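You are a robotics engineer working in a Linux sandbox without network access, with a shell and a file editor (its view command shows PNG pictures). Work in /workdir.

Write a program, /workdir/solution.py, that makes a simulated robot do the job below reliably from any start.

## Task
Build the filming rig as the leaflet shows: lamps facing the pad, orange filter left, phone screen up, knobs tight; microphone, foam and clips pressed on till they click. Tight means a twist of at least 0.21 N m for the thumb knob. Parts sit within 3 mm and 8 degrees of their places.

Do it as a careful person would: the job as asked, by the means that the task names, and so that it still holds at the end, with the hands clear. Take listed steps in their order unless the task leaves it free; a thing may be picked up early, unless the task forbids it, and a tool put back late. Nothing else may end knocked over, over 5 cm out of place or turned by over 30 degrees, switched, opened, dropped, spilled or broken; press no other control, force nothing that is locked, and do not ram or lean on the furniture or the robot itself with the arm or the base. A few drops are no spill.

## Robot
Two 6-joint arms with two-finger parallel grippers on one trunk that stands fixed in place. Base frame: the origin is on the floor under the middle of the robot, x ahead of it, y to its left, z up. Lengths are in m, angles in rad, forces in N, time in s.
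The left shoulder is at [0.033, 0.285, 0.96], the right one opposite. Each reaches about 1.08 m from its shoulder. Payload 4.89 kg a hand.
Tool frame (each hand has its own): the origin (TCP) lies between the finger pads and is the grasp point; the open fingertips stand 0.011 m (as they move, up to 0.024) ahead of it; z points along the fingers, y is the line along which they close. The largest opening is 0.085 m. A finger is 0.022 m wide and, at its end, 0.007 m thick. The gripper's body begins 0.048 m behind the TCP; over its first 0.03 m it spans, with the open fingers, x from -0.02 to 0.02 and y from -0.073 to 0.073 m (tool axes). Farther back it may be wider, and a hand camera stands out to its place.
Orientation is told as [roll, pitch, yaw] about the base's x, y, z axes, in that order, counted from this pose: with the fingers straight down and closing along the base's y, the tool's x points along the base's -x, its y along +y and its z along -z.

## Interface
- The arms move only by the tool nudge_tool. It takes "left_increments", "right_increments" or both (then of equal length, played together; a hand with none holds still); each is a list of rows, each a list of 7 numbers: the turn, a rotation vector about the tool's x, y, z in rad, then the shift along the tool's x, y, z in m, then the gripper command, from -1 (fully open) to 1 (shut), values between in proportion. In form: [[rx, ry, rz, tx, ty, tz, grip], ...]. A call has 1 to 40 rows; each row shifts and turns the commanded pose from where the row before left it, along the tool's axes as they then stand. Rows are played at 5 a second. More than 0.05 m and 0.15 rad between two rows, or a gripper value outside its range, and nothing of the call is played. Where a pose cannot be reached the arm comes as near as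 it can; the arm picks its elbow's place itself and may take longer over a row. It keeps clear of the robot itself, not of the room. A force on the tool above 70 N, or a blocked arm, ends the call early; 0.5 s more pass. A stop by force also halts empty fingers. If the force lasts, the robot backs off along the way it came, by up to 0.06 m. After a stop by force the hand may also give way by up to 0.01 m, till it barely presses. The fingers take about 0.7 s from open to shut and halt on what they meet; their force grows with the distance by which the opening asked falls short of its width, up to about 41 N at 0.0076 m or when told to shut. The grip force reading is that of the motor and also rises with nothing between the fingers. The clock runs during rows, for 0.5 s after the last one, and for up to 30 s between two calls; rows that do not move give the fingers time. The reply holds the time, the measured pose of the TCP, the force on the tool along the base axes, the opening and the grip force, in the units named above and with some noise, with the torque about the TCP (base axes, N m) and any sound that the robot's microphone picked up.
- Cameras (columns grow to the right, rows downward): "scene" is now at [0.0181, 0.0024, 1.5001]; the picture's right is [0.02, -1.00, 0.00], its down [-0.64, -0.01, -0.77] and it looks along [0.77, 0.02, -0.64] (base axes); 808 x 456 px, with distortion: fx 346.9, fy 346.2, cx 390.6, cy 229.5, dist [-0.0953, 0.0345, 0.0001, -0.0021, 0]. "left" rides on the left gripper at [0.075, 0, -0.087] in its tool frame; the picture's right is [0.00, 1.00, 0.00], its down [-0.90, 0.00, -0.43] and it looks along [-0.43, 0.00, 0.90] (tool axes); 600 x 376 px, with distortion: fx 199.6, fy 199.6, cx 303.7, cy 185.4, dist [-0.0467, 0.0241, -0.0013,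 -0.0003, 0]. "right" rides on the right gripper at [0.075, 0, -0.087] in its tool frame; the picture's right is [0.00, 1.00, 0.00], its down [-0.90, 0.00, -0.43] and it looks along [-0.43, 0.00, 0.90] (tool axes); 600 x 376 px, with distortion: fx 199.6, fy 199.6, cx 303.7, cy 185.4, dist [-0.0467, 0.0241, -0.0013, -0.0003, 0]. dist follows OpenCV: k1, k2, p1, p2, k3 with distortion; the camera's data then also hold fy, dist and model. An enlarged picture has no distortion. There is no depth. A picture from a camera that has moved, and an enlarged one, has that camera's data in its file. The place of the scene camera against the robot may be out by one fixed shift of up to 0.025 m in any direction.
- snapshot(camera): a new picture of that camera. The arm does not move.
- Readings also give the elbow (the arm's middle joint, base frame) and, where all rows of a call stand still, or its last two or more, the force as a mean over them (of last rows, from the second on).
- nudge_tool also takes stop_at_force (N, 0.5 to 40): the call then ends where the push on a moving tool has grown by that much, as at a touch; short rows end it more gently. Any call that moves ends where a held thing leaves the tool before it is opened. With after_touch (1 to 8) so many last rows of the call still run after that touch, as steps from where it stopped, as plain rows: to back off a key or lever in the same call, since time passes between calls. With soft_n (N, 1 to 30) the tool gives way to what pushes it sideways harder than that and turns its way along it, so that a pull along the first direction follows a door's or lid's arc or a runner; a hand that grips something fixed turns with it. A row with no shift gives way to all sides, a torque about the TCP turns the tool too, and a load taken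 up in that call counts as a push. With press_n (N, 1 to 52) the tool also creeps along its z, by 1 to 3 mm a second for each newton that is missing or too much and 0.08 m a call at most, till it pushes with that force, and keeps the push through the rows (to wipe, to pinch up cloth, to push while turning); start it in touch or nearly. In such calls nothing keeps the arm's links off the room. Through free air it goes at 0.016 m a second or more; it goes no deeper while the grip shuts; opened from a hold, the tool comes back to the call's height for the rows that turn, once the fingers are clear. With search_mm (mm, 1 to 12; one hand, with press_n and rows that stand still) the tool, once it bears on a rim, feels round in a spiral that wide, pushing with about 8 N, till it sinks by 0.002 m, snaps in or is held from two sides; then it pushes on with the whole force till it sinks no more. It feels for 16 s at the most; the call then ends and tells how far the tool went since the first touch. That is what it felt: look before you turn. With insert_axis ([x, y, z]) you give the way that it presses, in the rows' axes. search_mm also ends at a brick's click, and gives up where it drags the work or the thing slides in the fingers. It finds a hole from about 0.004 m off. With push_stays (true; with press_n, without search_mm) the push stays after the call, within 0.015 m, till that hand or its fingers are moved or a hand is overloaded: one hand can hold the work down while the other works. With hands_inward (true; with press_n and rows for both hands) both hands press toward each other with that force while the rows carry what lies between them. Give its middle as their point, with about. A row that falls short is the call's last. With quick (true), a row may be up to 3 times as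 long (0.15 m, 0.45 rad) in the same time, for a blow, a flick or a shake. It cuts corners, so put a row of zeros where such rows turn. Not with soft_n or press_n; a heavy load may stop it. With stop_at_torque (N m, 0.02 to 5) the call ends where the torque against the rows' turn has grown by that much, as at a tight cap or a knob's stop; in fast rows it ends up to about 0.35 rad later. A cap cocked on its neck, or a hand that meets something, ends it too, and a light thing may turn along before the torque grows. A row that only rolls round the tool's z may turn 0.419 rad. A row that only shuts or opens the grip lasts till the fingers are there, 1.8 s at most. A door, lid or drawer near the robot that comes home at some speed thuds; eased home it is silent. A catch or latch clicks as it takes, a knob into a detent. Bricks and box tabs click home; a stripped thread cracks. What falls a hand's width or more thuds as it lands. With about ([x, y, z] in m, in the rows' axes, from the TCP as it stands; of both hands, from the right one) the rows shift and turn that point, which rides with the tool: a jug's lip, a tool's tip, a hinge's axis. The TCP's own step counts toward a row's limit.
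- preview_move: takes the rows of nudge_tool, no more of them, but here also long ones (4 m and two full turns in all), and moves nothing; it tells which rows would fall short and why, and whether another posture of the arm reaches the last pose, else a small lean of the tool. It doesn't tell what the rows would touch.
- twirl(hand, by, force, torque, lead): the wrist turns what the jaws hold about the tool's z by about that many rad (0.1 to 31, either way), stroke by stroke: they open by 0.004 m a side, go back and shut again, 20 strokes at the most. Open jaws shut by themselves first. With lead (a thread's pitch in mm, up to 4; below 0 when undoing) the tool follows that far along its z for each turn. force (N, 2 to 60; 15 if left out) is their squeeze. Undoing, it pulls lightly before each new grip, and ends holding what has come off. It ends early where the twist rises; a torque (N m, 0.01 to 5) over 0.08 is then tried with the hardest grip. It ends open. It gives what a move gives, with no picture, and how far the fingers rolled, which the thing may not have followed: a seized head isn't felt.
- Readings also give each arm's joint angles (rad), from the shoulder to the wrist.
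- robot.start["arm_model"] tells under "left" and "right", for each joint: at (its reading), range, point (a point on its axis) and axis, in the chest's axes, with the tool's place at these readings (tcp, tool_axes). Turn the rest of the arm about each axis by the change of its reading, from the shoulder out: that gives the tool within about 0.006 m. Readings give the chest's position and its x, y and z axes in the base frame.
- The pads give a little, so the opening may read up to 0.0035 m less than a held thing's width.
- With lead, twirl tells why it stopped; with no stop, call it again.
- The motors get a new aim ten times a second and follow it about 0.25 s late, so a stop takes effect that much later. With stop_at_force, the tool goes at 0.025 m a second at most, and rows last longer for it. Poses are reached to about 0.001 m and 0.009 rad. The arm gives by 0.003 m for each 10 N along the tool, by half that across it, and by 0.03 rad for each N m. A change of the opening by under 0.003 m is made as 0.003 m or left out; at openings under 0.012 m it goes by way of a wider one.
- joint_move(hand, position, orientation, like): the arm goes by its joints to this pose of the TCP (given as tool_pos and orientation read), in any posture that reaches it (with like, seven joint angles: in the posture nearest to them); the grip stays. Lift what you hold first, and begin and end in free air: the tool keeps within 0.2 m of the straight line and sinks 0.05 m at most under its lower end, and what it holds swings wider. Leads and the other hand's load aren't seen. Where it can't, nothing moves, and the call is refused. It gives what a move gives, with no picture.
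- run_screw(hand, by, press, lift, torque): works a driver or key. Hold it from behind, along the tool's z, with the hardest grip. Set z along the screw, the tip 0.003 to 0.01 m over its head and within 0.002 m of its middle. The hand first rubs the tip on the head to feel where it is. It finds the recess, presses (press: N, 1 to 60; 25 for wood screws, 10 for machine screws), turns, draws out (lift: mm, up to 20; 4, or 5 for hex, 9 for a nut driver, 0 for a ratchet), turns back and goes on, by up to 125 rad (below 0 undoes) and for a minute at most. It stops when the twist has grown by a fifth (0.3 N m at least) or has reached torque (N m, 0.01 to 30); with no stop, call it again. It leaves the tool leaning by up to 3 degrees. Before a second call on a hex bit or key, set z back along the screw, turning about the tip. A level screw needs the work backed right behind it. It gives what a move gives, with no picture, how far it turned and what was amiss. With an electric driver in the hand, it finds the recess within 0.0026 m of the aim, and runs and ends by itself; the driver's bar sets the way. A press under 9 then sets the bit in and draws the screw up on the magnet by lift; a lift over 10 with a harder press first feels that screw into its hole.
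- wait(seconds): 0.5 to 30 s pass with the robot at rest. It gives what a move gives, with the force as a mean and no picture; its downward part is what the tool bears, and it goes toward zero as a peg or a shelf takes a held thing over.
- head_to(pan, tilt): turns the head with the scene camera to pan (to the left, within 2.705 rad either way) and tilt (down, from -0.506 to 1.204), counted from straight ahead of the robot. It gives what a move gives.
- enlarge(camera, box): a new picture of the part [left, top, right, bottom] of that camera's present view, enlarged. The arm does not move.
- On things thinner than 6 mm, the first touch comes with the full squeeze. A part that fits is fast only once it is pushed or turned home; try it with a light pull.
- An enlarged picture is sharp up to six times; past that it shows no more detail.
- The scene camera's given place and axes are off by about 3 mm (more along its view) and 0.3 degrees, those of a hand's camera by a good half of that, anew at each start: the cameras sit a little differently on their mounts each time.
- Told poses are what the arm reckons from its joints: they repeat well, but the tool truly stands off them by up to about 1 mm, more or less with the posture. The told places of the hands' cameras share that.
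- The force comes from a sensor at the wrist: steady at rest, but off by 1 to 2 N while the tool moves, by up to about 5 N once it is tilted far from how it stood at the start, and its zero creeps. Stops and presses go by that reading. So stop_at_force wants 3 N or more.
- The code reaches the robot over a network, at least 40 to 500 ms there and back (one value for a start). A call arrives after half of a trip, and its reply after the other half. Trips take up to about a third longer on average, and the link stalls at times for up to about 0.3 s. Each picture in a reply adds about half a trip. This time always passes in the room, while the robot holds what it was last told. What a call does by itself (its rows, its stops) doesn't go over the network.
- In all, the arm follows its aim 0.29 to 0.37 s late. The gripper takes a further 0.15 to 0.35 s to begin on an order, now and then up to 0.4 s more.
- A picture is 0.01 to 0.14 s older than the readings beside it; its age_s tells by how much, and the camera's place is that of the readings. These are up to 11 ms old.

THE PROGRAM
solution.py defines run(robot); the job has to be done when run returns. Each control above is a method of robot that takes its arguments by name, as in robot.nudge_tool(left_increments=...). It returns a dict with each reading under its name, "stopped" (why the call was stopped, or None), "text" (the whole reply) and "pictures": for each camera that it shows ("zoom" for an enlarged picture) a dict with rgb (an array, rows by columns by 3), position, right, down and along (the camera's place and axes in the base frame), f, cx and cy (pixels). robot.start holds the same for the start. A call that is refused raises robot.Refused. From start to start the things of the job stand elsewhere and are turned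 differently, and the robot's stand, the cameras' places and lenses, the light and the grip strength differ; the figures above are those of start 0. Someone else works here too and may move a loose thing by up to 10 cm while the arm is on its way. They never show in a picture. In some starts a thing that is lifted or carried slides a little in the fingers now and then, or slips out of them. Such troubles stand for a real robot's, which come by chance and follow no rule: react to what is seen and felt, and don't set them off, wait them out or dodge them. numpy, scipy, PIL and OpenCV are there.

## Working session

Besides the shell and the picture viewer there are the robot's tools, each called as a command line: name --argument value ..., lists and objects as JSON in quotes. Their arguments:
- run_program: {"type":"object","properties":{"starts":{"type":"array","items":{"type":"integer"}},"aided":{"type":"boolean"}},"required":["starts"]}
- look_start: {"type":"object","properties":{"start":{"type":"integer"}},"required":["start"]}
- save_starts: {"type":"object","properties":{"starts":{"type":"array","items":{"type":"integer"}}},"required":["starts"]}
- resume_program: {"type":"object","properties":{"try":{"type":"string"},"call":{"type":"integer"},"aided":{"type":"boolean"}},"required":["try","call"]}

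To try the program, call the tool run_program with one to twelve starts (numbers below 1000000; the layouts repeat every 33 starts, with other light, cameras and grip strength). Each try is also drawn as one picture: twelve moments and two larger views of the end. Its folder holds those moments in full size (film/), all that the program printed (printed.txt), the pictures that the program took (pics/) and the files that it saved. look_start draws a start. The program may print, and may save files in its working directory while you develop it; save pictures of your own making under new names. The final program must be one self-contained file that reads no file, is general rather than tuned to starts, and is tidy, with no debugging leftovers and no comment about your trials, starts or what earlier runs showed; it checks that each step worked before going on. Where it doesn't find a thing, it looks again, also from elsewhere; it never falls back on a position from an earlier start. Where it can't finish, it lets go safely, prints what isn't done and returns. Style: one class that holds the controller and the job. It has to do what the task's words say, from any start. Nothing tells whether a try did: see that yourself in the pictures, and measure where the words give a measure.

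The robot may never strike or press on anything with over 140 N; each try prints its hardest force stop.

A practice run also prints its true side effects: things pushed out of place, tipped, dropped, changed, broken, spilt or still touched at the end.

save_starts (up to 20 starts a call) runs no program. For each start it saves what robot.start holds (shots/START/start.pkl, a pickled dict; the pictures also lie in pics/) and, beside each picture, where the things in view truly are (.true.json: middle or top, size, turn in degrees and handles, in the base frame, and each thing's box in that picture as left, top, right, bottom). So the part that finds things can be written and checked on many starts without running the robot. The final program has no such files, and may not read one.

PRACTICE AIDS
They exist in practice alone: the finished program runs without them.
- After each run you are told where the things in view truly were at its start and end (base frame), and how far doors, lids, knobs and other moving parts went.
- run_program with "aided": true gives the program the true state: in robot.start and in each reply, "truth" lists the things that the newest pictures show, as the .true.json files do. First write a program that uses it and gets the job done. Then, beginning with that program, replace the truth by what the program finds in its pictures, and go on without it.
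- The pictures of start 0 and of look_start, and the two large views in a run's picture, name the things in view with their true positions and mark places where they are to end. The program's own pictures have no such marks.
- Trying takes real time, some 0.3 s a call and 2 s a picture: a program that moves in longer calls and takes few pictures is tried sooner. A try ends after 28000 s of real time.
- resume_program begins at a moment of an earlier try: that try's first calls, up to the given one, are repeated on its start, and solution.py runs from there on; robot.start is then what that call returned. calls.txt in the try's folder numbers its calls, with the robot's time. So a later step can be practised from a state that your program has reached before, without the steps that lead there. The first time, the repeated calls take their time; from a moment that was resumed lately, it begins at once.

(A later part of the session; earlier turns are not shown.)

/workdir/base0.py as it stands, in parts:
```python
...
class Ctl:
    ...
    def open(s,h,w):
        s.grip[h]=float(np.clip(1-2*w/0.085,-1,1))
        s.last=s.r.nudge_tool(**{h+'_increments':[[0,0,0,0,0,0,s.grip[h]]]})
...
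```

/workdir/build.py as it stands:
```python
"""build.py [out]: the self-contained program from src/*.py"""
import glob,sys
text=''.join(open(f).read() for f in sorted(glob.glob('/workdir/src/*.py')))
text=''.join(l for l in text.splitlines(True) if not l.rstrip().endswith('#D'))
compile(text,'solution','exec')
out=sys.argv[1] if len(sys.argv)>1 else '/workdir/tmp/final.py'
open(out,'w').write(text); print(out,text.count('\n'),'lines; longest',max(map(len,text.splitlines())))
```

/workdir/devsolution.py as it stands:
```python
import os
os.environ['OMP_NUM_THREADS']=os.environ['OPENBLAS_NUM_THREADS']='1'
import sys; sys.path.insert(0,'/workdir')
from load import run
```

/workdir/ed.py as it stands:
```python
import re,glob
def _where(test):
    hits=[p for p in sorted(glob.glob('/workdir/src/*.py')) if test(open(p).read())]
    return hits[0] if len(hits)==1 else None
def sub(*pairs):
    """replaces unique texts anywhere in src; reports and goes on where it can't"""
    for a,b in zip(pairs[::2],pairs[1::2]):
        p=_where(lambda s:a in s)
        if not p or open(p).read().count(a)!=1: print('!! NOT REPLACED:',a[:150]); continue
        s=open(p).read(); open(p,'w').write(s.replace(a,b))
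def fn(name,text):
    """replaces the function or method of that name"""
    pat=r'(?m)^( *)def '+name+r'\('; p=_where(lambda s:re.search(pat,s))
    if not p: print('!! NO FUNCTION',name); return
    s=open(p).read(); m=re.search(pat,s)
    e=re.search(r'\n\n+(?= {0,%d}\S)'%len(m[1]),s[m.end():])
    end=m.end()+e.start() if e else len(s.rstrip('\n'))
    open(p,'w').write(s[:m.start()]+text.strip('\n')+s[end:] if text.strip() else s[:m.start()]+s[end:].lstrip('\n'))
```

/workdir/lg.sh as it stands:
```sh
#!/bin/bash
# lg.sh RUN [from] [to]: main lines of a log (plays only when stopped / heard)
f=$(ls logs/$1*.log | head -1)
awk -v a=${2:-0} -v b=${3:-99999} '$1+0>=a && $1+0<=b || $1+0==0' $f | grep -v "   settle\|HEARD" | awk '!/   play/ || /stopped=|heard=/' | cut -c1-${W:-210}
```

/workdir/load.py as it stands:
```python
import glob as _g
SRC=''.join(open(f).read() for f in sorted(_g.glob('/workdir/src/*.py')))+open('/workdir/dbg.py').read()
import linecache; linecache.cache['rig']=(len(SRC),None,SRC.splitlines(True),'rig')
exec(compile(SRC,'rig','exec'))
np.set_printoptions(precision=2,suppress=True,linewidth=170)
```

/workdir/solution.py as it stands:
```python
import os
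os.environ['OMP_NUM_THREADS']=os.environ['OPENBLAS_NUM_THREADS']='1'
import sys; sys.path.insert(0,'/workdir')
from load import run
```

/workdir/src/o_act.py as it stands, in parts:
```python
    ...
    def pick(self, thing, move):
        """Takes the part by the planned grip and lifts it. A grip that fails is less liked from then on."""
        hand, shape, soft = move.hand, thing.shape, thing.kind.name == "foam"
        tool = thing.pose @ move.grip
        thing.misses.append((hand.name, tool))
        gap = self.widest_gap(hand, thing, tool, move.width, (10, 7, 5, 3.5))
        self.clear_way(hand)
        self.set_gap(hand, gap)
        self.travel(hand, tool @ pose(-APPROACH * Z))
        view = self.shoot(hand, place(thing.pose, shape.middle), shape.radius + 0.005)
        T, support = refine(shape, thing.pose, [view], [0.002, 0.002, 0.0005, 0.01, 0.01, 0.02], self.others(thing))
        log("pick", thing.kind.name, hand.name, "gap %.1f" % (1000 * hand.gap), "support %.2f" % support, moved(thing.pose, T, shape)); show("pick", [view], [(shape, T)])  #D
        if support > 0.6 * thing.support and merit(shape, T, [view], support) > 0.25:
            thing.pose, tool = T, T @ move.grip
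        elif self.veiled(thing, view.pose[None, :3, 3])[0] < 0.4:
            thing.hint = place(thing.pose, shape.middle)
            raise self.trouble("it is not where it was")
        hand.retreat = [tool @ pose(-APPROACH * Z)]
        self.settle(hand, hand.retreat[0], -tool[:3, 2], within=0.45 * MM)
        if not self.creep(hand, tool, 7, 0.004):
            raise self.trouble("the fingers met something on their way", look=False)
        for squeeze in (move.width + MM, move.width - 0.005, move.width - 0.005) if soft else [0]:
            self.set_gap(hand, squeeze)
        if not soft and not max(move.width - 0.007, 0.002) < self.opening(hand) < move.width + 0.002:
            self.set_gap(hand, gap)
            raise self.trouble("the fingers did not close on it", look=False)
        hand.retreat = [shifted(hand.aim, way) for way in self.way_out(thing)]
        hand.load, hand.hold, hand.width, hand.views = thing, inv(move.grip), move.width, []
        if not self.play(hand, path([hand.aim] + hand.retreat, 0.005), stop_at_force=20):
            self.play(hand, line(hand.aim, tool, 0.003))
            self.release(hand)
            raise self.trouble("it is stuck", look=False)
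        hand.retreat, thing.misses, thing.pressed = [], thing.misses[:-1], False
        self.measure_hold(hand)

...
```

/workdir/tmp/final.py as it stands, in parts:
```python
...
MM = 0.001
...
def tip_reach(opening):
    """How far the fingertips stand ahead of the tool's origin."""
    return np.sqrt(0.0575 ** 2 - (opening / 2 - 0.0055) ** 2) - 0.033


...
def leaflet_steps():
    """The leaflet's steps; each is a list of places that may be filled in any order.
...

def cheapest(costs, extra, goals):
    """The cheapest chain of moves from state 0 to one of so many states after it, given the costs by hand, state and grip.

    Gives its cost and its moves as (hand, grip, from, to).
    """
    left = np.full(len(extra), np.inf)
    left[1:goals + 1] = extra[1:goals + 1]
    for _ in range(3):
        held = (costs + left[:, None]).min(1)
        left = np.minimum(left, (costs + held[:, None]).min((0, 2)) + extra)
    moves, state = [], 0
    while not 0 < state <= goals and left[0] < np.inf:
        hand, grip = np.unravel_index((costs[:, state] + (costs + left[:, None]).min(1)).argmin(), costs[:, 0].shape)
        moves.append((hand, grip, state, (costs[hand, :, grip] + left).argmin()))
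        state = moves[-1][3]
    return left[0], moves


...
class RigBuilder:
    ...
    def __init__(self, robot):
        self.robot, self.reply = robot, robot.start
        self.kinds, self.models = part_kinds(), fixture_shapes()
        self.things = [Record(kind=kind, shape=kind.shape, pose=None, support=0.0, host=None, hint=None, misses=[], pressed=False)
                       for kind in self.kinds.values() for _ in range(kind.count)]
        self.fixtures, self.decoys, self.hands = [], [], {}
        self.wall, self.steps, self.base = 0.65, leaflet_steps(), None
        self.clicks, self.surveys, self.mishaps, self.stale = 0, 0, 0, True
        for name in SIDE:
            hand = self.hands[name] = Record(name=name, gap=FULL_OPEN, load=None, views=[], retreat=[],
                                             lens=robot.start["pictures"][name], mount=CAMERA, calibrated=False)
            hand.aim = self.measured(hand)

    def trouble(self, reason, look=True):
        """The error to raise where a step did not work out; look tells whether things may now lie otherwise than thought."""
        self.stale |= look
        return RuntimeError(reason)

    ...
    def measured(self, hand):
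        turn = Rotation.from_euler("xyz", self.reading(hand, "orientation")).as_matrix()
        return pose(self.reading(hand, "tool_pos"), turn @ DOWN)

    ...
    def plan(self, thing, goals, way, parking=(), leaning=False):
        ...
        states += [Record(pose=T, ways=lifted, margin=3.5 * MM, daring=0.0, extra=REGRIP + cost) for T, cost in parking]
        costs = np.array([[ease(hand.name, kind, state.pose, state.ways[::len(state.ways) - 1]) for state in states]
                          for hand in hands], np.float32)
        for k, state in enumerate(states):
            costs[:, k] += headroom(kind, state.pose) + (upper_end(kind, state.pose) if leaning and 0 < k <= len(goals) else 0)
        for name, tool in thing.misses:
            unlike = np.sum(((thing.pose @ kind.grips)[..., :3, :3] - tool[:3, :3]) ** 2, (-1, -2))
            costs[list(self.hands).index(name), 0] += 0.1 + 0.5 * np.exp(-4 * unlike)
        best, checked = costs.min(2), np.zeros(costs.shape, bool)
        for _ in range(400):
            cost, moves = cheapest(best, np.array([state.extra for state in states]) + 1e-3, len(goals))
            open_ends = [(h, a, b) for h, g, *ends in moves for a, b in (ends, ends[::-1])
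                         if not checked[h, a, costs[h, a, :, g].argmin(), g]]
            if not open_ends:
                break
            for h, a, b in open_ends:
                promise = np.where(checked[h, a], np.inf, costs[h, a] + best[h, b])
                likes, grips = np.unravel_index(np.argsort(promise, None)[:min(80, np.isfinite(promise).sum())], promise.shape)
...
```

View /workdir/runs/042_start184/film.png

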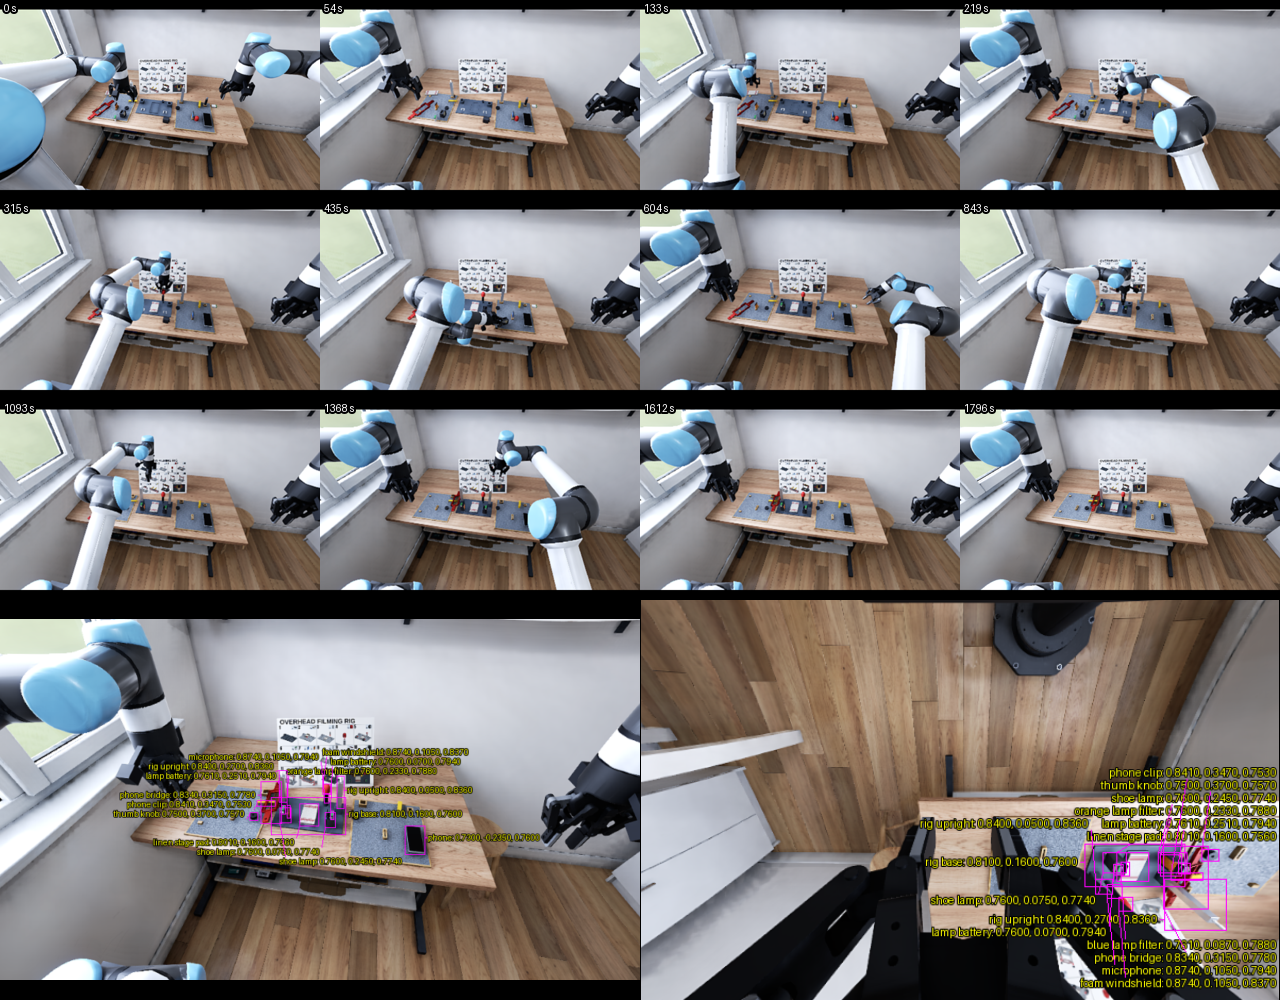

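```bash
cd /workdir && export OMP_NUM_THREADS=1 PYTHONPATH=.:$PYTHONPATH && W=220 ./lg.sh 042_start184 478 770 | grep -v "told\|checkpoint" | cut -c1-220; ls runs/042_start184/ov | tail -60 | tr '\n' ' '
```

```text
 479  1085 inspect bridge support 0.92 of [0.91 0.92 0.92 0.91] [0.82 0.84 0.81 0.84] d [-0.   0.6  0.6] r [ -73.8 -164.1   -0.1] at [710. 564. 755.] up [ 0. -0.  1.] low 748.4
 479  1085 PLAN bridge 1.40 left True tilt [0.06 0.14] w 62.80
 483  1093   peek spread 0.42
 483  1093 host upright 2 support 0.88 d [ 0.24 -1.44  0.43] r [0.31 0.11 0.04] lean [-0.03  0.03]
 487  1100   peek spread 0.45
 487  1100 host upright 2 support 0.91 d [ 0.71 -0.39  0.36] r [ 0.07  0.04 -0.02] lean [ 0.05 -0.06]
 491  1113 pick bridge left gap 82.8 support 0.93 d [-0.2  0.2  0. ] r [0.  0.  0.1]
 498  1127 hold [0.91 0.91] d [ 0.3 -0.2 -0.1] r [ 0.  -0.1 -0. ] open 62.8 1 
 500  1135    play left 24 {} miss [  5.7 138.4  21.6] [-0.1 -0.2 73.4] F [-0.3  1.3  0.2] open 12.4 stopped=stopped in row 6 (left hand): the held thing left the tool; the commanded pose is now the measured one heard=th
 501  1137 TROUBLE it slipped out of the fingers 
 533  1204 rig [0.68 0.7 ] d [-0.4 -0.2  0.2] r [0.3 0.1 0.1]
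 537  1231 base 0.85 d [0.6 0.5 0.1] r [ 0.  -0.   0.1] at [810. 160. 760.] up [0.01 0.   1.  ] low 739.4
 537  1231 RESULT pad 2 0.93 [ 0.87 -0.19  1.05] 0.2 deg
 537  1231 RESULT microphone 2 1.00 [-0.07 -0.34  0.  ] 0.0 deg
 537  1231 RESULT foam 2 1.00 [ 0.19 -0.59 -0.74] 0.1 deg
 537  1231 RESULT left lamp 2 0.81 [ 0.91 -0.05  0.93] 0.4 deg
 537  1231 RESULT right lamp 2 0.81 [ 0.61 -0.13  0.52] 0.4 deg
 537  1231 RESULT left battery 2 0.98 [ 0.13  0.25 -0.31] 0.1 deg
 537  1231 RESULT right battery 2 0.94 [-0.11  0.86 -0.03] 0.1 deg
 537  1231 RESULT orange filter 2 0.97 [-0.03 -0.29  0.39] 0.4 deg
 537  1231 RESULT blue filter 2 0.82 [ 0.17 -1.14 -0.26] 0.2 deg
 537  1231 RESULT left upright 2 0.86 [ 0.43 -0.91  0.68] 0.3 deg
 537  1231 RESULT right upright 2 0.90 [ 0.41 -0.99 -0.28] 0.5 deg
 537  1231   recheck phone 0.89 0.79 d [3.  0.2 0.1] r [ 0.  -0.4  0. ]
 537  1231   recheck clip 0.96 0.95 d [ 0.2  0.2 -0. ] r [-0.1  0.1 -0. ]
 537  1231   recheck clip 0.89 0.75 d [-0.8  0.3  0. ] r [ 0.2 -0.1 -0.7]
 537  1231   recheck knob 0.76 0.62 d [-0.2  0.4  0.1] r [-0.1 -0.   0. ]
 537  1231   recheck knob 0.95 0.84 d [0.1 0.1 0. ] r [-0.1 -0.1  0. ]
 537  1231   shares [0.78] [0.78]
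 537  1231 stock bridge at [834. 315. 777.] up [-0.03 -0.31  0.95] low 758.6 
 541  1246 inspect bridge support 0.93 of [0.93 0.93 0.89 0.92] [0.77 0.77 0.72 0.76] d [-0.7 -0.3  0.5] r [ 2.4 -0.1  0.2] at [833. 315. 777.] up [-0.02 -0.27  0.96] low 760.7
 541  1246 PLAN bridge 1.57 left True tilt [32.41 30.  ] w 10.40
 545  1256   peek spread 0.34
 545  1256 host upright 2 support 0.93 d [-0.08 -0.25  0.19] r [ 0.09  0.01 -0.07] lean [-0.02  0.02]
 549  1264   peek spread 0.35
 549  1264 host upright 2 support 0.93 d [0.1  0.03 0.  ] r [-0.05  0.02 -0.11] lean [-0.    0.03]
 552  1272 pick bridge left gap 17.4 support 0.87 d [0.3 0.1 0.2] r [-0.2  0.  -0.1]
 554  1277    play left 14 {'stop_at_force': 7} miss [-1.6  1.1  3.7] [ 0.3 -0.1 -0.2] F [-0.7 -0.4 -0.4] open 18.0 stopped=stopped in row 14 (left hand): FORCE
 554  1277 TROUBLE the fingers met something on their way 
 559  1288 inspect bridge support 0.88 of [0.87 0.87 0.84 0.88] [0.72 0.71 0.65 0.73] d [0.4 0.3 0. ] r [-1.  -0.4 -0.6] at [834. 315. 778.] up [-0.01 -0.29  0.96] low 760.6
 559  1288 PLAN bridge 2.03 left True tilt [21.89 15.  ] w 10.40
 564  1304   peek spread 0.37
 564  1304 host upright 2 support 0.93 d [ 0.09 -0.04 -0.3 ] r [ 0.06  0.02 -0.09] lean [-0.   -0.03]
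 568  1311   peek spread 0.44
 568  1311 host upright 2 support 0.93 d [-0.09 -0.4  -0.14] r [ 0.08 -0.06 -0.15] lean [-0.06 -0.05]
 571  1318 pick bridge left gap 17.4 support 0.92 d [0.1 0.1 0.1] r [-0.1 -0.  -0. ]
 575  1327    play left 14 {'stop_at_force': 7} miss [-1.4  0.5  2.8] [ 0.2 -0.   0.1] F [-0.2  0.3  0.4] open 18.0 stopped=stopped in row 14 (left hand): FORCE
 575  1327 TROUBLE the fingers met something on their way 
 608  1396 rig [0.78 0.72] d [ 0.4  0.5 -0.2] r [0.3 0.1 0.3]
 612  1421 base 0.83 d [-0.1 -0.2  0.1] r [-0.  -0.   0.1] at [809. 160. 760.] up [0.01 0.   1.  ] low 739.6
 612  1421 RESULT pad 2 0.92 [ 0.87 -0.47  1.83] 0.2 deg
 612  1421 RESULT microphone 2 0.86 [ 0.21 -0.96  0.01] 0.1 deg
 612  1421 RESULT foam 2 1.00 [-0.12  0.09 -0.25] 0.0 deg
 612  1421 RESULT left lamp 2 0.80 [ 0.9  -0.23  1.76] 0.2 deg
 612  1421 RESULT right lamp 2 0.81 [ 0.67 -0.37  1.43] 0.3 deg
 612  1421 RESULT left battery 2 0.93 [ 0.3   0.27 -0.19] 0.2 deg
 612  1421 RESULT right battery 2 0.89 [ 0.18  0.79 -0.04] 0.1 deg
 612  1421 RESULT orange filter 2 0.95 [-0.1  -0.43  0.8 ] 0.1 deg
 612  1421 RESULT blue filter 2 0.77 [ 0.14 -0.13  0.48] 0.2 deg
 612  1421 RESULT left upright 2 0.90 [ 0.51 -1.02  0.59] 0.3 deg
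 612  1421 RESULT right upright 2 0.94 [ 0.37 -0.49  0.2 ] 0.7 deg
 612  1421   recheck bridge 0.93 0.76 d [-0.   0.2 -0.2] r [ 0.   0.  -0.1]
 612  1421   recheck phone 0.91 0.78 d [ 1.5 -0.4  0.1] r [-0.8  0.4  0.2]
 612  1421   recheck clip 0.93 0.90 d [ 2.  -0.6  0. ] r [-0.1  0.   0.1]
 612  1421   recheck clip 0.89 0.72 d [0.1 0.5 0. ] r [ 0.1 -0.1 -0.6]
 612  1421   recheck knob 0.90 0.70 d [ 1.5 -0.7 -0.1] r [0.  0.1 0. ]
 612  1421   recheck knob 0.91 0.74 d [0.1 0.3 0.2] r [-0.2 -0.2  0. ]
 616  1430 inspect bridge support 0.89 of [0.89 0.85 0.86 0.89] [0.74 0.7  0.7  0.75] d [-0.7 -0.3  0. ] r [-0.1 -0.2  0. ] at [833. 315. 778.] up [-0.01 -0.29  0.96] low 760.7
 616  1430 PLAN bridge 2.55 left True tilt [17.08  0.15] w 10.40
 620  1439   peek spread 0.43
 620  1439 host upright 2 support 0.93 d [ 0.35  0.01 -0.27] r [ 0.08  0.06 -0.22] lean [ 0.01 -0.07]
 624  1445   peek spread 0.53
 624  1445 host upright 2 support 0.89 d [ 0.55  0.01 -0.33] r [ 0.04 -0.01 -0.06] lean [-0.12 -0.38]
 627  1452 pick bridge left gap 17.4 support 0.93 d [0.4 0.3 0. ] r [-0.1  0.1 -0.1]
 631  1461    play left 14 {'stop_at_force': 7} miss [-0.2  1.1  4.1] [ 0.  -0.1 -0. ] F [-0.3  0.2  0.9] open 18.0 stopped=stopped in row 14 (left hand): FORCE
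 631  1461 TROUBLE the fingers met something on their way 
 636  1474 inspect bridge support 0.89 of [0.88 0.88 0.82 0.89] [0.76 0.76 0.69 0.76] d [ 0.4 -0.3 -0.4] r [   0.   -52.8 -172. ] at [834. 315. 777.] up [0.01 0.29 0.96] low 760.3
 636  1474 PLAN bridge 2.82 left True tilt [46.66 45.  ] w 10.40
 640  1482   peek spread 0.33
 640  1482 host upright 2 support 0.93 d [ 0.   -0.08  0.49] r [ 0.03 -0.03 -0.07] lean [-0.02 -0.1 ]
 644  1490   peek spread 0.34
 644  1490 host upright 2 support 0.97 d [-0.02 -0.26 -0.19] r [-0.08  0.06 -0.  ] lean [-0.06 -0.3 ]
 647  1497 pick bridge left gap 17.4 support 0.93 d [-0.2 -0.   0.4] r [-0.2  0.   0.1]
 649  1503    play left 14 {'stop_at_force': 7} miss [-1.3  0.7  2. ] [ 0.1  0.  -0.1] F [-1.4 -0.6 -1. ] open 18.0 stopped=stopped in row 14 (left hand): FORCE
 649  1503 TROUBLE the fingers met something on their way 
 654  1516 inspect bridge support 0.90 of [0.89 0.75 0.88 0.9 ] [0.8  0.65 0.8  0.8 ] d [-0.2  0.3 -0.1] r [-0.2  0.2 -0.2] at [834. 315. 778.] up [0.02 0.3  0.95] low 760.2
 654  1516 PLAN bridge 3.19 left True tilt [23.44 15.  ] w 10.40
 658  1528   peek spread 0.38
 658  1528 host upright 2 support 0.94 d [ 0.24  0.02 -0.31] r [-0.04  0.04  0.17] lean [ 0.02 -0.07]
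 662  1535   peek spread 0.39
 662  1535 host upright 2 support 0.93 d [-0.05  0.04 -0.34] r [-0.24  0.06 -0.01] lean [ 0.   -0.06]
 666  1550 pick bridge left gap 30.4 support 0.91 d [-0.1 -0.3  0. ] r [-0.  -0.1  0. ]
 670  1559    play left 14 {'stop_at_force': 7} miss [1.2 1.5 5.2] [ 0.2  0.2 -0.1] F [-0.4  0.3  1.2] open 30.8 stopped=stopped in row 14 (left hand): FORCE
 670  1559 TROUBLE the fingers met something on their way 
 703  1634 rig [0.72 0.69] d [-0.   0.2 -0.4] r [ 0.3  0.1 -0.2]
 707  1657 base 0.84 d [ 0.2  0.5 -0.1] r [ 0.  -0.   0.2] at [810. 160. 760.] up [0.01 0.   1.  ] low 739.6
 707  1657 RESULT pad 2 0.97 [ 0.9  -0.34  0.76] 0.4 deg
 707  1657 RESULT microphone 2 0.93 [-0.16 -1.04  0.01] 0.1 deg
 707  1657 RESULT foam 2 1.00 [ 0.36 -0.17 -1.02] 0.1 deg
 707  1657 RESULT left lamp 2 0.70 [0.89 0.03 0.64] 0.3 deg
 707  1657 RESULT right lamp 2 0.79 [ 0.67 -0.54  0.36] 0.3 deg
 707  1657 RESULT left battery 2 0.92 [0.43 0.6  0.34] 0.3 deg
 707  1657 RESULT right battery 2 0.85 [ 0.17  0.45 -0.52] 0.2 deg
 707  1657 RESULT orange filter 2 0.92 [-0.22 -0.35  0.97] 0.6 deg
 707  1657 RESULT blue filter 2 0.76 [ 0.22 -0.05  0.59] 0.6 deg
 707  1657 RESULT left upright 2 0.88 [ 0.78 -0.97  0.44] 0.4 deg
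 707  1657 RESULT right upright 2 0.94 [ 0.61 -1.64 -0.32] 0.4 deg
 707  1657   recheck bridge 0.89 0.78 d [0.3 0.2 0.1] r [-0.4 -0.2  0. ]
 707  1657   recheck phone 0.84 0.75 d [ 0.4  0.1 -0.3] r [ 0.9 -0.5 -0. ]
 707  1657   recheck clip 0.83 0.80 d [ 0.1 -0.4  0. ] r [-0.  -0.1 -0.2]
 707  1657   recheck clip 0.80 0.68 d [-0.3  0.1  0.1] r [-0.2 -0.  -0.6]
 707  1657   recheck knob 0.92 0.79 d [ 0.1 -0.1 -0. ] r [-0.2  0.  -0. ]
 707  1657   recheck knob 0.92 0.78 d [-0.2  0.   0.1] r [-0.2 -0.2 -0. ]
 711  1666 inspect bridge support 0.93 of [0.93 0.88 0.9  0.92] [0.85 0.81 0.83 0.85] d [ 0.3  0.4 -0.1] r [ 0.2 -0.   0.1] at [834. 315. 778.] up [0.01 0.3  0.96] low 760.4
 711  1666 PLAN bridge 3.23 left True tilt [23.23 15.  ] w 10.40
 715  1674   peek spread 0.47
 715  1674 host upright 2 support 0.92 d [ 0.07 -0.11  0.02] r [0.05 0.11 0.01] lean [ 0.02 -0.07]
 719  1681   peek spread 0.47
 719  1681 host upright 2 support 0.94 d [-0.    0.41 -0.32] r [ 0.11  0.12 -0.05] lean [ 0.08 -0.09]
 722  1689 pick bridge left gap 24.4 support 0.88 d [ 0.1 -0.4  0.1] r [-0.  -0.  -0.1]
 724  1695    play left 14 {'stop_at_force': 7} miss [1.7 1.1 5.8] [ 0.1 -0.1  0. ] F [-0.3  0.6  1.4] open 24.8 stopped=stopped in row 14 (left hand): FORCE
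 724  1695 TROUBLE the fingers met something on their way 
 729  1703 inspect bridge support 0.90 of [0.9  0.89 0.81 0.9 ] [0.79 0.78 0.7  0.79] d [-0.2  0.6  0.3] r [-0.   0.1  0.1] at [834. 315. 778.] up [0.02 0.3  0.96] low 760.6
 729  1703 PLAN bridge 3.43 left True tilt [22.08 15.  ] w 10.40
 733  1715   peek spread 0.37
 733  1715 host upright 2 support 0.93 d [ 0.04 -0.34  0.08] r [-0.05 -0.03 -0.02] lean [-0.01 -0.02]
 737  1722   peek spread 0.44
 737  1722 host upright 2 support 0.94 d [-0.08 -0.54  0.13] r [ 0.04 -0.06 -0.22] lean [ 0.02 -0.13]
 740  1729 pick bridge left gap 20.4 support 0.93 d [ 0.2 -0.6  0.1] r [-0.  -0.1 -0.1]
 742  1735    play left 14 {'stop_at_force': 7} miss [-0.7  0.6  3.2] [-0.1  0.1 -0. ] F [-1.2  0.1  0.5] open 20.0 stopped=stopped in row 14 (left hand): FORCE
 742  1735 TROUBLE the fingers met something on their way 
 747  1748 inspect bridge support 0.94 of [0.93 0.94 0.89 0.93] [0.74 0.75 0.68 0.74] d [-0.  -0.2 -0.6] r [ 1.4 -0.2  0.1] at [834. 315. 777.] up [0.01 0.27 0.96] low 761.1
 747  1748 PLAN bridge 3.56 left True tilt [22.14 15.  ] w 10.40
 751  1756   peek spread 0.37
 751  1756 host upright 2 support 0.91 d [ 0.07 -0.13  0.02] r [-0.02 -0.03  0.11] lean [-0.03 -0.  ]
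 755  1763   peek spread 0.38
 755  1763 host upright 2 support 0.94 d [ 0.11 -0.13 -0.16] r [-0.1   0.04 -0.06] lean [ 0.06 -0.03]
 759  1778 pick bridge left gap 20.4 support 0.91 d [-0.4 -0.   0.1] r [-0.1  0.   0. ]
 762  1785    play left 14 {'stop_at_force': 7} miss [1.2 1.4 6.2] [ 0.3  0.1 -0.1] F [-0.3  0.4  1.2] open 20.0 stopped=stopped in row 13 (left hand): FORCE
 762  1785 TROUBLE the fingers met something on their way 
0662_host.pkl 0662_host0.jpg 0662_host1.jpg 0666_pick.pkl 0666_pick0.jpg 0707_base.pkl 0707_base0.jpg 0707_base1.jpg 0707_result.pkl 0707_result0.jpg 0707_result1.jpg 0707_survey.pkl 0707_survey0.jpg 0707_survey1.jpg 0707_survey10.jpg 0707_survey11.jpg 0707_survey12.jpg 0707_survey13.jpg 0707_survey14.jpg 0707_survey2.jpg 0707_survey3.jpg 0707_survey4.jpg 0707_survey5.jpg 0707_survey6.jpg 0707_survey7.jpg 0707_survey8.jpg 0707_survey9.jpg 0711_inspect.pkl 0711_inspect0.jpg 0711_inspect1.jpg 0715_host.pkl 0715_host0.jpg 0715_host1.jpg 0719_host.pkl 0719_host0.jpg 0719_host1.jpg 0722_pick.pkl 0722_pick0.jpg 0729_inspect.pkl 0729_inspect0.jpg 0729_inspect1.jpg 0733_host.pkl 0733_host0.jpg 0733_host1.jpg 0737_host.pkl 0737_host0.jpg 0737_host1.jpg 0740_pick.pkl 0740_pick0.jpg 0747_inspect.pkl 0747_inspect0.jpg 0747_inspect1.jpg 0751_host.pkl 0751_host0.jpg 0751_host1.jpg 0755_host.pkl 0755_host0.jpg 0755_host1.jpg 0759_pick.pkl 0759_pick0.jpg 
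```

```bash
cd /workdir && export OMP_NUM_THREADS=1 PYTHONPATH=.:$PYTHONPATH && cat > tmp/v1.py <<'EOF'
import cv2,sys,numpy as np
d='/workdir/runs/042_start184/ov/'
ims=[cv2.imread(d+n) for n in sys.argv[1:]]
ims=[cv2.resize(i,(900,int(900*i.shape[0]/i.shape[1]))) for i in ims]
cv2.imwrite('/workdir/tmp/m.png',np.vstack([np.hstack(ims[k:k+2]) for k in range(0,len(ims),2)]))
EOF
python tmp/v1.py 0711_inspect0.jpg 0711_inspect1.jpg 0722_pick0.jpg 0666_pick0.jpg; ls runs/042_start184/pics | wc -l
```

```text
540
```

View /workdir/tmp/m.png

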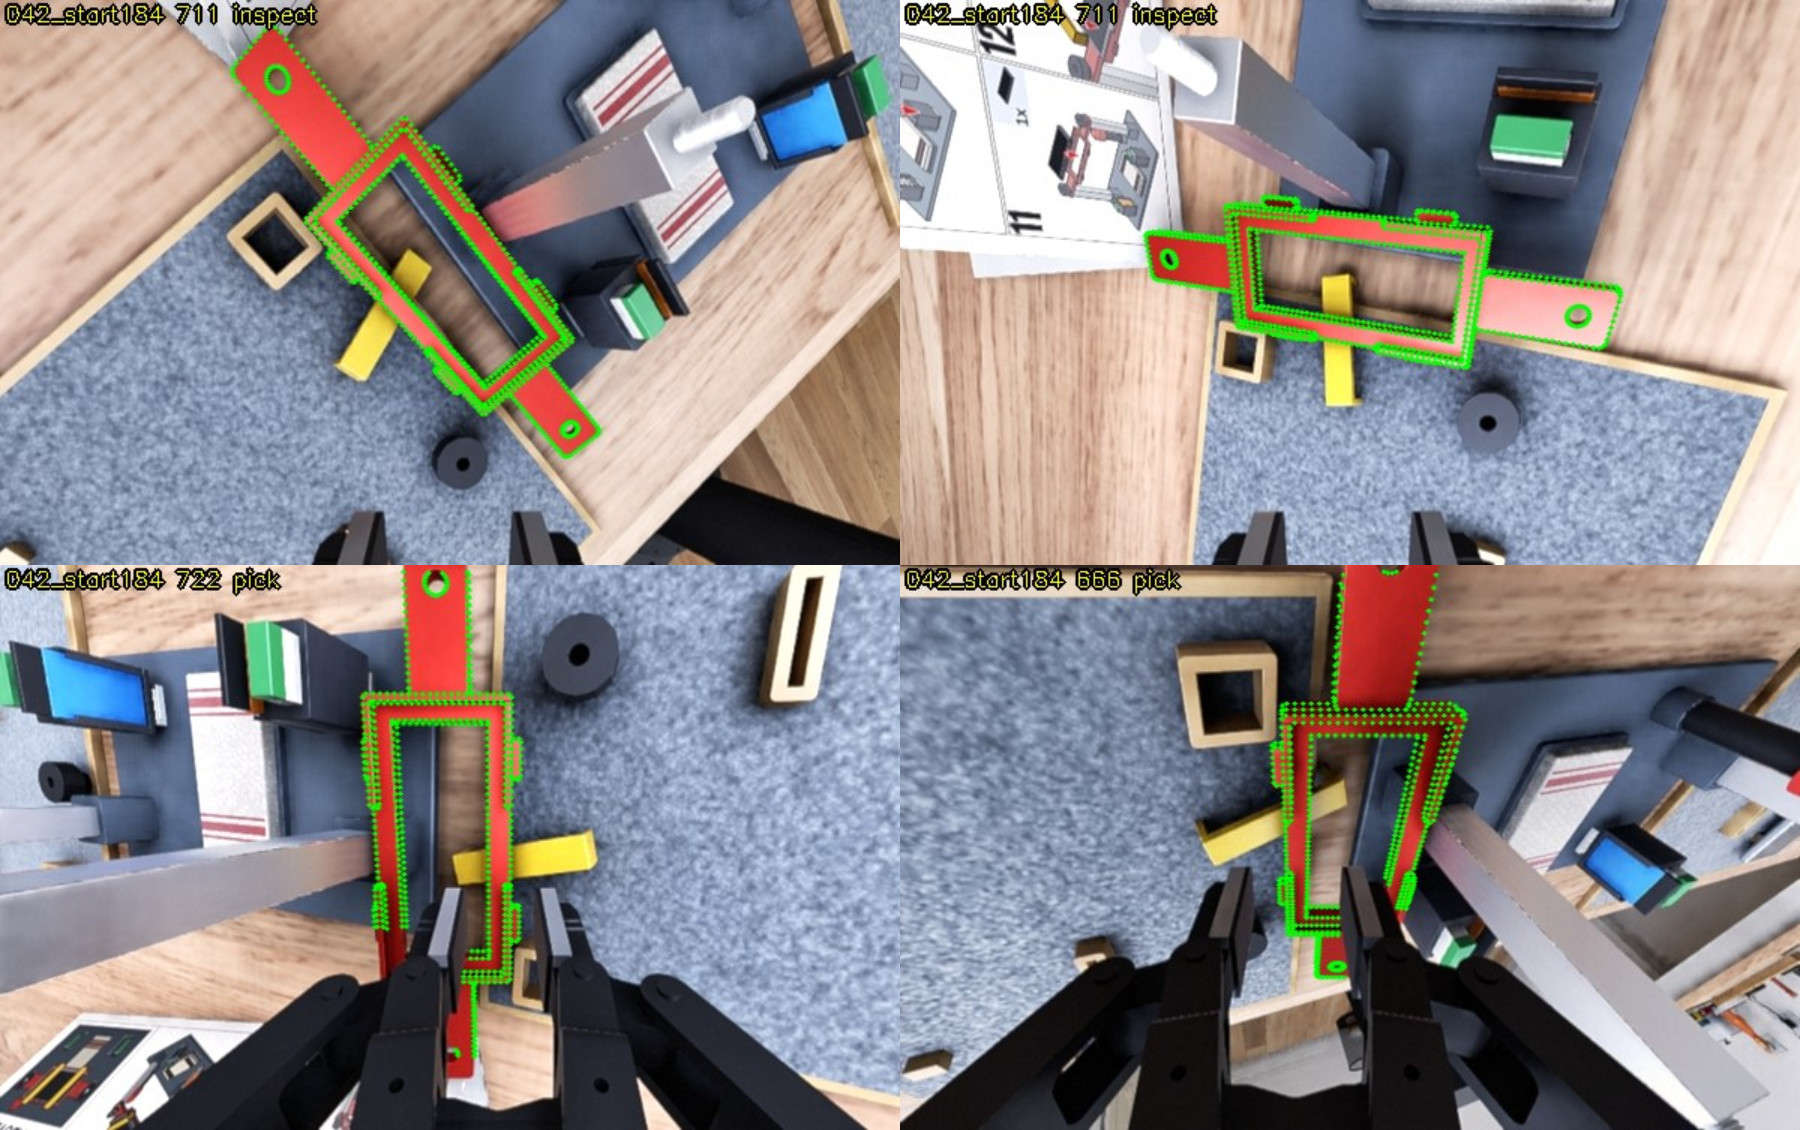

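```bash
cd /workdir && export OMP_NUM_THREADS=1 PYTHONPATH=.:$PYTHONPATH && grep "clip" logs/042_start184.log | head -8 | cut -c1-200; sed -n 548,575p tmp/final.py; cat dbg.py | sed -n 1,80p
```

```text
  38    92 stock clip at [ 892. -191.  757.] up [-0. -0.  1.] low 748.1 
  38    92 stock clip at [841. 347. 749.] up [0. 0. 1.] low 740.0 
 311   722   recheck clip 0.94 0.91 d [0.3 0.4 0. ] r [ 0.1 -0.2 -0. ]
 311   722   recheck clip 0.87 0.82 d [-0.  -0.   0.1] r [ 0.1 -0.1  0.2]
 537  1231   recheck clip 0.96 0.95 d [ 0.2  0.2 -0. ] r [-0.1  0.1 -0. ]
 537  1231   recheck clip 0.89 0.75 d [-0.8  0.3  0. ] r [ 0.2 -0.1 -0.7]
 612  1421   recheck clip 0.93 0.90 d [ 2.  -0.6  0. ] r [-0.1  0.   0.1]
 612  1421   recheck clip 0.89 0.72 d [0.1 0.5 0. ] r [ 0.1 -0.1 -0.6]


def tip_reach(opening):
    """How far the fingertips stand ahead of the tool's origin."""
    return np.sqrt(0.0575 ** 2 - (opening / 2 - 0.0055) ** 2) - 0.033


def hand_balls(opening):
    """Balls (x, y, z, radius) that cover the hand; the first FINGER_BALLS are its fingertips."""
    half, tip = opening / 2 / MM, tip_reach(opening) / MM
    finger = [(x, half + y, tip - z, 0) for x, z in ((-10, 0), (0, 0), (10, 0), (-11, 2), (11, 2)) for y in (0, 7.3)]
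    finger += [(x, half + 3.7, tip - z, 3.7) for x in (-7.3, 0, 7.3) for z in (4, 11, 18, 26, 33)]
    finger += [(x, half + 9.5, tip - z, 4) for x in (-3.5, 3.5) for z in (12, 21, 30)]
    inner, outer = np.array([half + 7.5, tip - 45]), np.array([half + 24, tip - 51])
    links = [(x, *(inner + k * ([13, -89] - inner)), 8) for x in (-11, 0, 11) for k in (0, 0.3, 0.6)]
    links += [(x, *(outer + k * ([64, -70 - 0.26 * opening / MM] - outer)), 9)
              for x in (-6, 6) for k in (0, 0.25, 0.5, 0.75, 1)]
    links += [(0, half + 14, tip - 42, 9), (0, 45, -92, 14)]
    fingers = [(x, s * y, z, r) for group in (finger, links) for s in (-1, 1) for x, y, z, r in group]
    body = [(0, y, z, r) for y, z, r in ((-10, -70, 21), (10, -70, 21), (-18, -92, 28), (18, -92, 28))]
    body += [(0, 0, z, 42) for z in (-125, -150, -175)] + [(-38, y, z, 19) for y in (-8, 8) for z in (-98, -116)]
    body += [(84, 0, -106, 25), (60, 0, -118, 12)]
    return np.array(fingers + body) * MM


FINGER_BALLS = 62


# executed after the sources in dev runs: logging, overlays, checkpoints
import os,pickle,time,json,traceback,re
_TRUTH=[]; _LOG=None; _N=[0]; _CALLS=[0]; _T=[0.0]; _T0=time.time(); TRY=os.path.basename(os.getcwd())
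def log(*a):
    global _LOG
    if _LOG is None: _LOG=open(f'/workdir/logs/{TRY}.log' if 'start' in TRY else os.devnull,'w',buffering=1)
    print('%4d %5.0f'%(_CALLS[0],_T[0]),*[('%.2f'%x if isinstance(x,float) else x) for x in a],file=_LOG)
def moved(A,B,shape):
    return 'd %s r %s'%(((place(B,shape.middle)-place(A,shape.middle))*1000).round(1),np.degrees(rotvec(B[:3,:3]@A[:3,:3].T)).round(1))
def lying(T,shape):
    return 'at %s up %s low %.1f'%((place(T,shape.middle)*1000).round(),T[2,:3].round(2),1000*place(T,shape.corners)[:,2].min())
def offset(b,hand,target):
    T=inv(target)@b.measured(hand)@hand.hold
    return 'off %s r %s F %s'%((T[:3,3]*1000).round(1),np.degrees(rotvec(T[:3,:3])).round(1),np.round(b.reply.get(hand.name+'_mean force',b.reply[hand.name+'_ft_force']),1))
def brief(b,hand,goal):
    M=b.measured(hand); r=b.reply
    extra=[k+'='+str(v).replace('the force on the tool changed by as much as was asked','FORCE').replace("; the commanded pose now lies on the row's line, as far along as the tool got",'') for k,v in r.items() if v and not k.startswith(('left','right','chest','head','stopped in')) and k not in('text','pictures','time_s','truth')]
    return 'miss %s %s F %s open %.1f %s'%(((M[:3,3]-goal[:3,3])*1000).round(1),np.degrees(rotvec(M[:3,:3]@goal[:3,:3].T)).round(1),np.round(r[hand.name+'_ft_force'],1),1000*r[hand.name+'_opening'],' '.join(extra))
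def show(tag,views,things,others=()):
    if 'start' not in TRY: return
    os.makedirs('ov',exist_ok=True)
    for k,view in enumerate(views):
        im=np.ascontiguousarray(view.rgb[...,::-1])
        for j,(sh,T) in enumerate(things):
            i=visible_edges(sh,T,view,others)
            for u,v in project(view,place(T,sh.edge[i]))[0]: cv2.circle(im,(int(u*8),int(v*8)),8,((0,255,0),(255,0,255))[j%2],-1,cv2.LINE_AA,3)
        cv2.putText(im,'%s %d %s'%(TRY,_CALLS[0],tag),(3,14),0,.5,(0,0,0),3); cv2.putText(im,'%s %d %s'%(TRY,_CALLS[0],tag),(3,14),0,.5,(0,255,255))
        cv2.imwrite('ov/%04d_%s%d.jpg'%(_CALLS[0],tag,k),im,[1,88])
    if _TRUTH: json.dump(_TRUTH[-len(views)-2*(tag=='survey'):],open('ov/%04d_%s.json'%(_CALLS[0],tag),'w'))
    if tag!='knob': pickle.dump(([dict(rgb=cv2.imencode('.png',v.rgb)[1],pose=v.pose,f=v.f,centre=v.centre,tool=v.tool,blockers=[T for _,T in v.blockers]) for v in views],[T for _,T in things]),open('ov/%04d_%s.pkl'%(_CALLS[0],tag),'wb'))
class _P(pickle.Pickler):
    def persistent_id(s,o): return s.ids.get(id(o))
def _table(b):
    t={'kind:'+n:k for n,k in b.kinds.items()}; t.update({'shape:'+n:k.shape for n,k in b.kinds.items()}); t.update({'model:'+n:k for n,k in b.models.items()}); return t
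def checkpoint(b,name):
    log('==== checkpoint',name,'real %.0f cpu %.0f MB %.0f'%(time.time()-_T0,time.process_time(),__import__('resource').getrusage(0).ru_maxrss/1024))
    if 'start' not in TRY: return
    os.makedirs('ck',exist_ok=True)
    p=_P(open('ck/%d.pkl'%_CALLS[0],'wb')); p.ids={id(v):k for k,v in _table(b).items()}
    p.dump({k:v for k,v in vars(b).items() if k not in('robot','kinds','models')})
    return name==(open('/workdir/stopat').read().strip() if os.path.exists('/workdir/stopat') else None)
def restore(b,f):
    t=_table(b); u=type('U',(pickle.Unpickler,),dict(persistent_load=lambda s,k:t[k]))(open(f,'rb')); vars(b).update(u.load())
class Proxy:
    def __init__(s,r): s.r=r; s.start=r.start; s.Refused=r.Refused
    def __getattr__(s,n):
        def f(**k):
            _CALLS[0]+=1; r=getattr(s.r,n)(**k); _T[0]=r.get('time_s',_T[0])
            m=re.findall(r'(?im)^.*(?:sound|heard|click|thud|crack).*$',r['text'])
            if 'truth' in r and n=='enlarge': _TRUTH.append([t for t in r['truth']]); del _TRUTH[:-20]
            if m: log('   HEARD',[x[:200] for x in m])
            return r
        return f
def run(robot):
    R=json.load(open('/workdir/resume.json')) if os.path.exists('/workdir/resume.json') else {}
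    s=TRY.split('start')[-1]
    try:
        if s in R and robot.start.get('time_s',1)>0:
            b=RigBuilder.__new__(RigBuilder); b.robot=Proxy(robot); b.kinds,b.models=part_kinds(),fixture_shapes()
            restore(b,'/workdir/runs/%s/ck/%d.pkl'%tuple(R[s])); _CALLS[0]=R[s][1]
            for st,new in zip(b.steps,leaflet_steps()):
                for a,c in zip(st,new): vars(a).update({k:v for k,v in vars(c).items() if k not in('host','part','posts','fast')})
        else:
            b=RigBuilder(Proxy(robot))
            if os.path.exists('/workdir/flip.json'): flipper(b,json.load(open('/workdir/flip.json')).get(s,[]))
        b.build()
        checkpoint(b,'end')
    except SystemExit: pass
    except Exception:
        log(traceback.format_exc()); print(traceback.format_exc()[-300:])

def flipper(b,names):
    if names: b.take_stock()
    for name in names:
        thing=next(t for t in b.things if t.kind.name==name)
        for _ in range(4):
            try:
                if b.stale: b.take_stock()
                b.inspect(thing)
                if thing.pose[2,2]<0: break
```

```bash
cd /workdir && export OMP_NUM_THREADS=1 PYTHONPATH=.:$PYTHONPATH && cat > tmp/e.py <<'EOF'
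from ed import *
sub('''def cheapest(''','''def lower_tip(tools, opening):
    """The middle of the fingertips, taken down to the height of their lower corner."""
    return tools[..., :3, 3] + tip_reach(opening)[..., None] * tools[..., :3, 2] - 0.01 * np.abs(tools[..., 2, :1]) * Z


def cheapest(''',
'''        self.things = [Record(kind=kind, shape=kind.shape, pose=None, support=0.0, host=None, hint=None, misses=[], pressed=False)
                       for kind in self.kinds.values() for _ in range(kind.count)]
''','''        self.things = [Record(kind=kind, shape=kind.shape, pose=None, support=0.0, host=None, hint=None, pressed=False,
                              misses=[], snags=[]) for kind in self.kinds.values() for _ in range(kind.count)]
''',
'''        best, checked = costs.min(2), np.zeros(costs.shape, bool)
''','''        for snag in thing.snags:
            offset = lower_tip(thing.pose @ kind.grips, kind.widths) - snag
            costs[:, 0] += 0.7 * np.exp(-np.sum((offset[..., :2] / 0.02) ** 2, -1)) * (offset[..., 2] < MM)
        best, checked = costs.min(2), np.zeros(costs.shape, bool)
''',
'''        """Takes the part by the planned grip and lifts it. A grip that fails is less liked from then on."""
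''','''        """Takes the part by the planned grip and lifts it.

        A grip that fails is less liked from then on, and so are grips that go as deep where the fingers met something.
        """
''',
'''            raise self.trouble("the fingers met something on their way", look=False)
''','''            thing.snags.append(lower_tip(self.measured(hand), gap))
            raise self.trouble("the fingers met something on their way", look=False)
''',
'''        hand.retreat, thing.misses, thing.pressed = [], thing.misses[:-1], False
''','''        hand.retreat, thing.misses, thing.snags, thing.pressed = [], thing.misses[:-1], [], False
''')
EOF
python tmp/e.py && python build.py && python - <<'EOF'
import re
s=open('/workdir/dbg.py').read()
if 'snags' not in s:
    s=s.replace("            for st,new in zip(b.steps,leaflet_steps()):","            for t in b.things: vars(t).setdefault('snags',[])\n            for st,new in zip(b.steps,leaflet_steps()):")
    open('/workdir/dbg.py','w').write(s)
EOF
ls runs/042_start184/ck | sort -n | tr '\n' ' '; ls resume.json stopat flip.json 2>&1; sed -n 498,503p runs/042_start184/calls.txt | cut -c1-150; grep -n "checkpoint" src/*.py | cut -c1-220
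```

```text
/workdir/tmp/final.py 2239 lines; longest 130
0.pkl 71.pkl 103.pkl 137.pkl 165.pkl 191.pkl 224.pkl 258.pkl 271.pkl 276.pkl 339.pkl 376.pkl 406.pkl 441.pkl 474.pkl 501.pkl 554.pkl 575.pkl 631.pkl 649.pkl 670.pkl 724.pkl 742.pkl 765.pkl ls: cannot access 'resume.json': No such file or directory
ls: cannot access 'stopat': No such file or directory
ls: cannot access 'flip.json': No such file or directory
498 1127.3 s enlarge
499 1133.2 s nudge_tool
500 1135.3 s nudge_tool
501 1137.2 s nudge_tool
502 1141.9 s nudge_tool
503 1145.6 s nudge_tool
src/o_act.py:607:            if checkpoint(self, (self.next_step() or [Record(kind="end")])[0].kind): raise SystemExit  #D
```

```bash
cd /workdir && echo '{"184":["042_start184",501]}' > resume.json && echo knob > stopat && cmp solution.py devsolution.py && echo dev
```

```text
dev
```

resume_program --try "042_start184" --call 501

```text
start 184: the program ran to its end; ended at 1371 s after 84 calls; force stops 0; side effects: none; picture: runs/043_start184/film.png
truly, at the start (base frame, m): rig base middle [0.81, 0.16, 0.76], turned -90.0 degrees; linen stage pad middle [0.917, 0.565, 0.754], turned 10.0 degrees; shoe lamp middle [0.67, 0.37, 0.772], turned -96.0 degrees; lamp battery middle [0.627, 0.412, 0.767], turned -79.0 degrees; orange lamp filter middle [0.745, 0.45, 0.774], turned -90.0 degrees; rig upright middle [0.9, 0.365, 0.834], turned -90.0 degrees; shoe lamp middle [0.681, 0.052, 0.76], turned -9.0 degrees; lamp battery middle [0.903, -0.313, 0.745], turned 40.0 degrees; blue lamp filter middle [0.745, -0.13, 0.774], turned -90.0 degrees; rig upright middle [0.9, -0.045, 0.834], turned -90.0 degrees; phone bridge middle [0.71, 0.564, 0.754], turned -24.0 degrees; phone middle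 [0.73, -0.235, 0.76], turned 0.0 degrees; microphone middle [0.89, -0.235, 0.792], turned -90.0 degrees; foam windshield middle [0.728, -0.159, 0.765], turned 0.0 degrees; thumb knob middle [0.75, 0.37, 0.757], turned -90.0 degrees; phone clip middle [0.84, 0.347, 0.753], turned -164.0 degrees
truly, at the end (base frame, m): rig base middle [0.81, 0.16, 0.76], turned -90.0 degrees; linen stage pad middle [0.801, 0.16, 0.756], turned 90.0 degrees; shoe lamp middle [0.76, 0.075, 0.774], turned 90.0 degrees; lamp battery middle [0.761, 0.251, 0.794], turned -90.0 degrees; orange lamp filter middle [0.76, 0.233, 0.788], turned 90.0 degrees; rig upright middle [0.84, 0.27, 0.836], turned -90.0 degrees; shoe lamp middle [0.76, 0.245, 0.774], turned -90.0 degrees; lamp battery middle [0.76, 0.07, 0.794], turned -90.0 degrees; blue lamp filter middle [0.761, 0.087, 0.788], turned -90.0 degrees; rig upright middle [0.84, 0.05, 0.836], turned -90.0 degrees; phone bridge middle [0.84, 0.159, 0.906], turned 90.0 degrees; phone middle [0.73, -0.235, 0.76], turned 0.0 degrees; microphone middle [0.874, 0.105, 0.794], turned -163.0 degrees; foam windshield middle [0.874, 0.105, 0.837], turned 132.0 degrees; thumb knob middle [0.75, 0.37, 0.757], turned -90.0 degrees; phone clip middle [0.84, 0.348, 0.753], turned -165.0 degrees
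```

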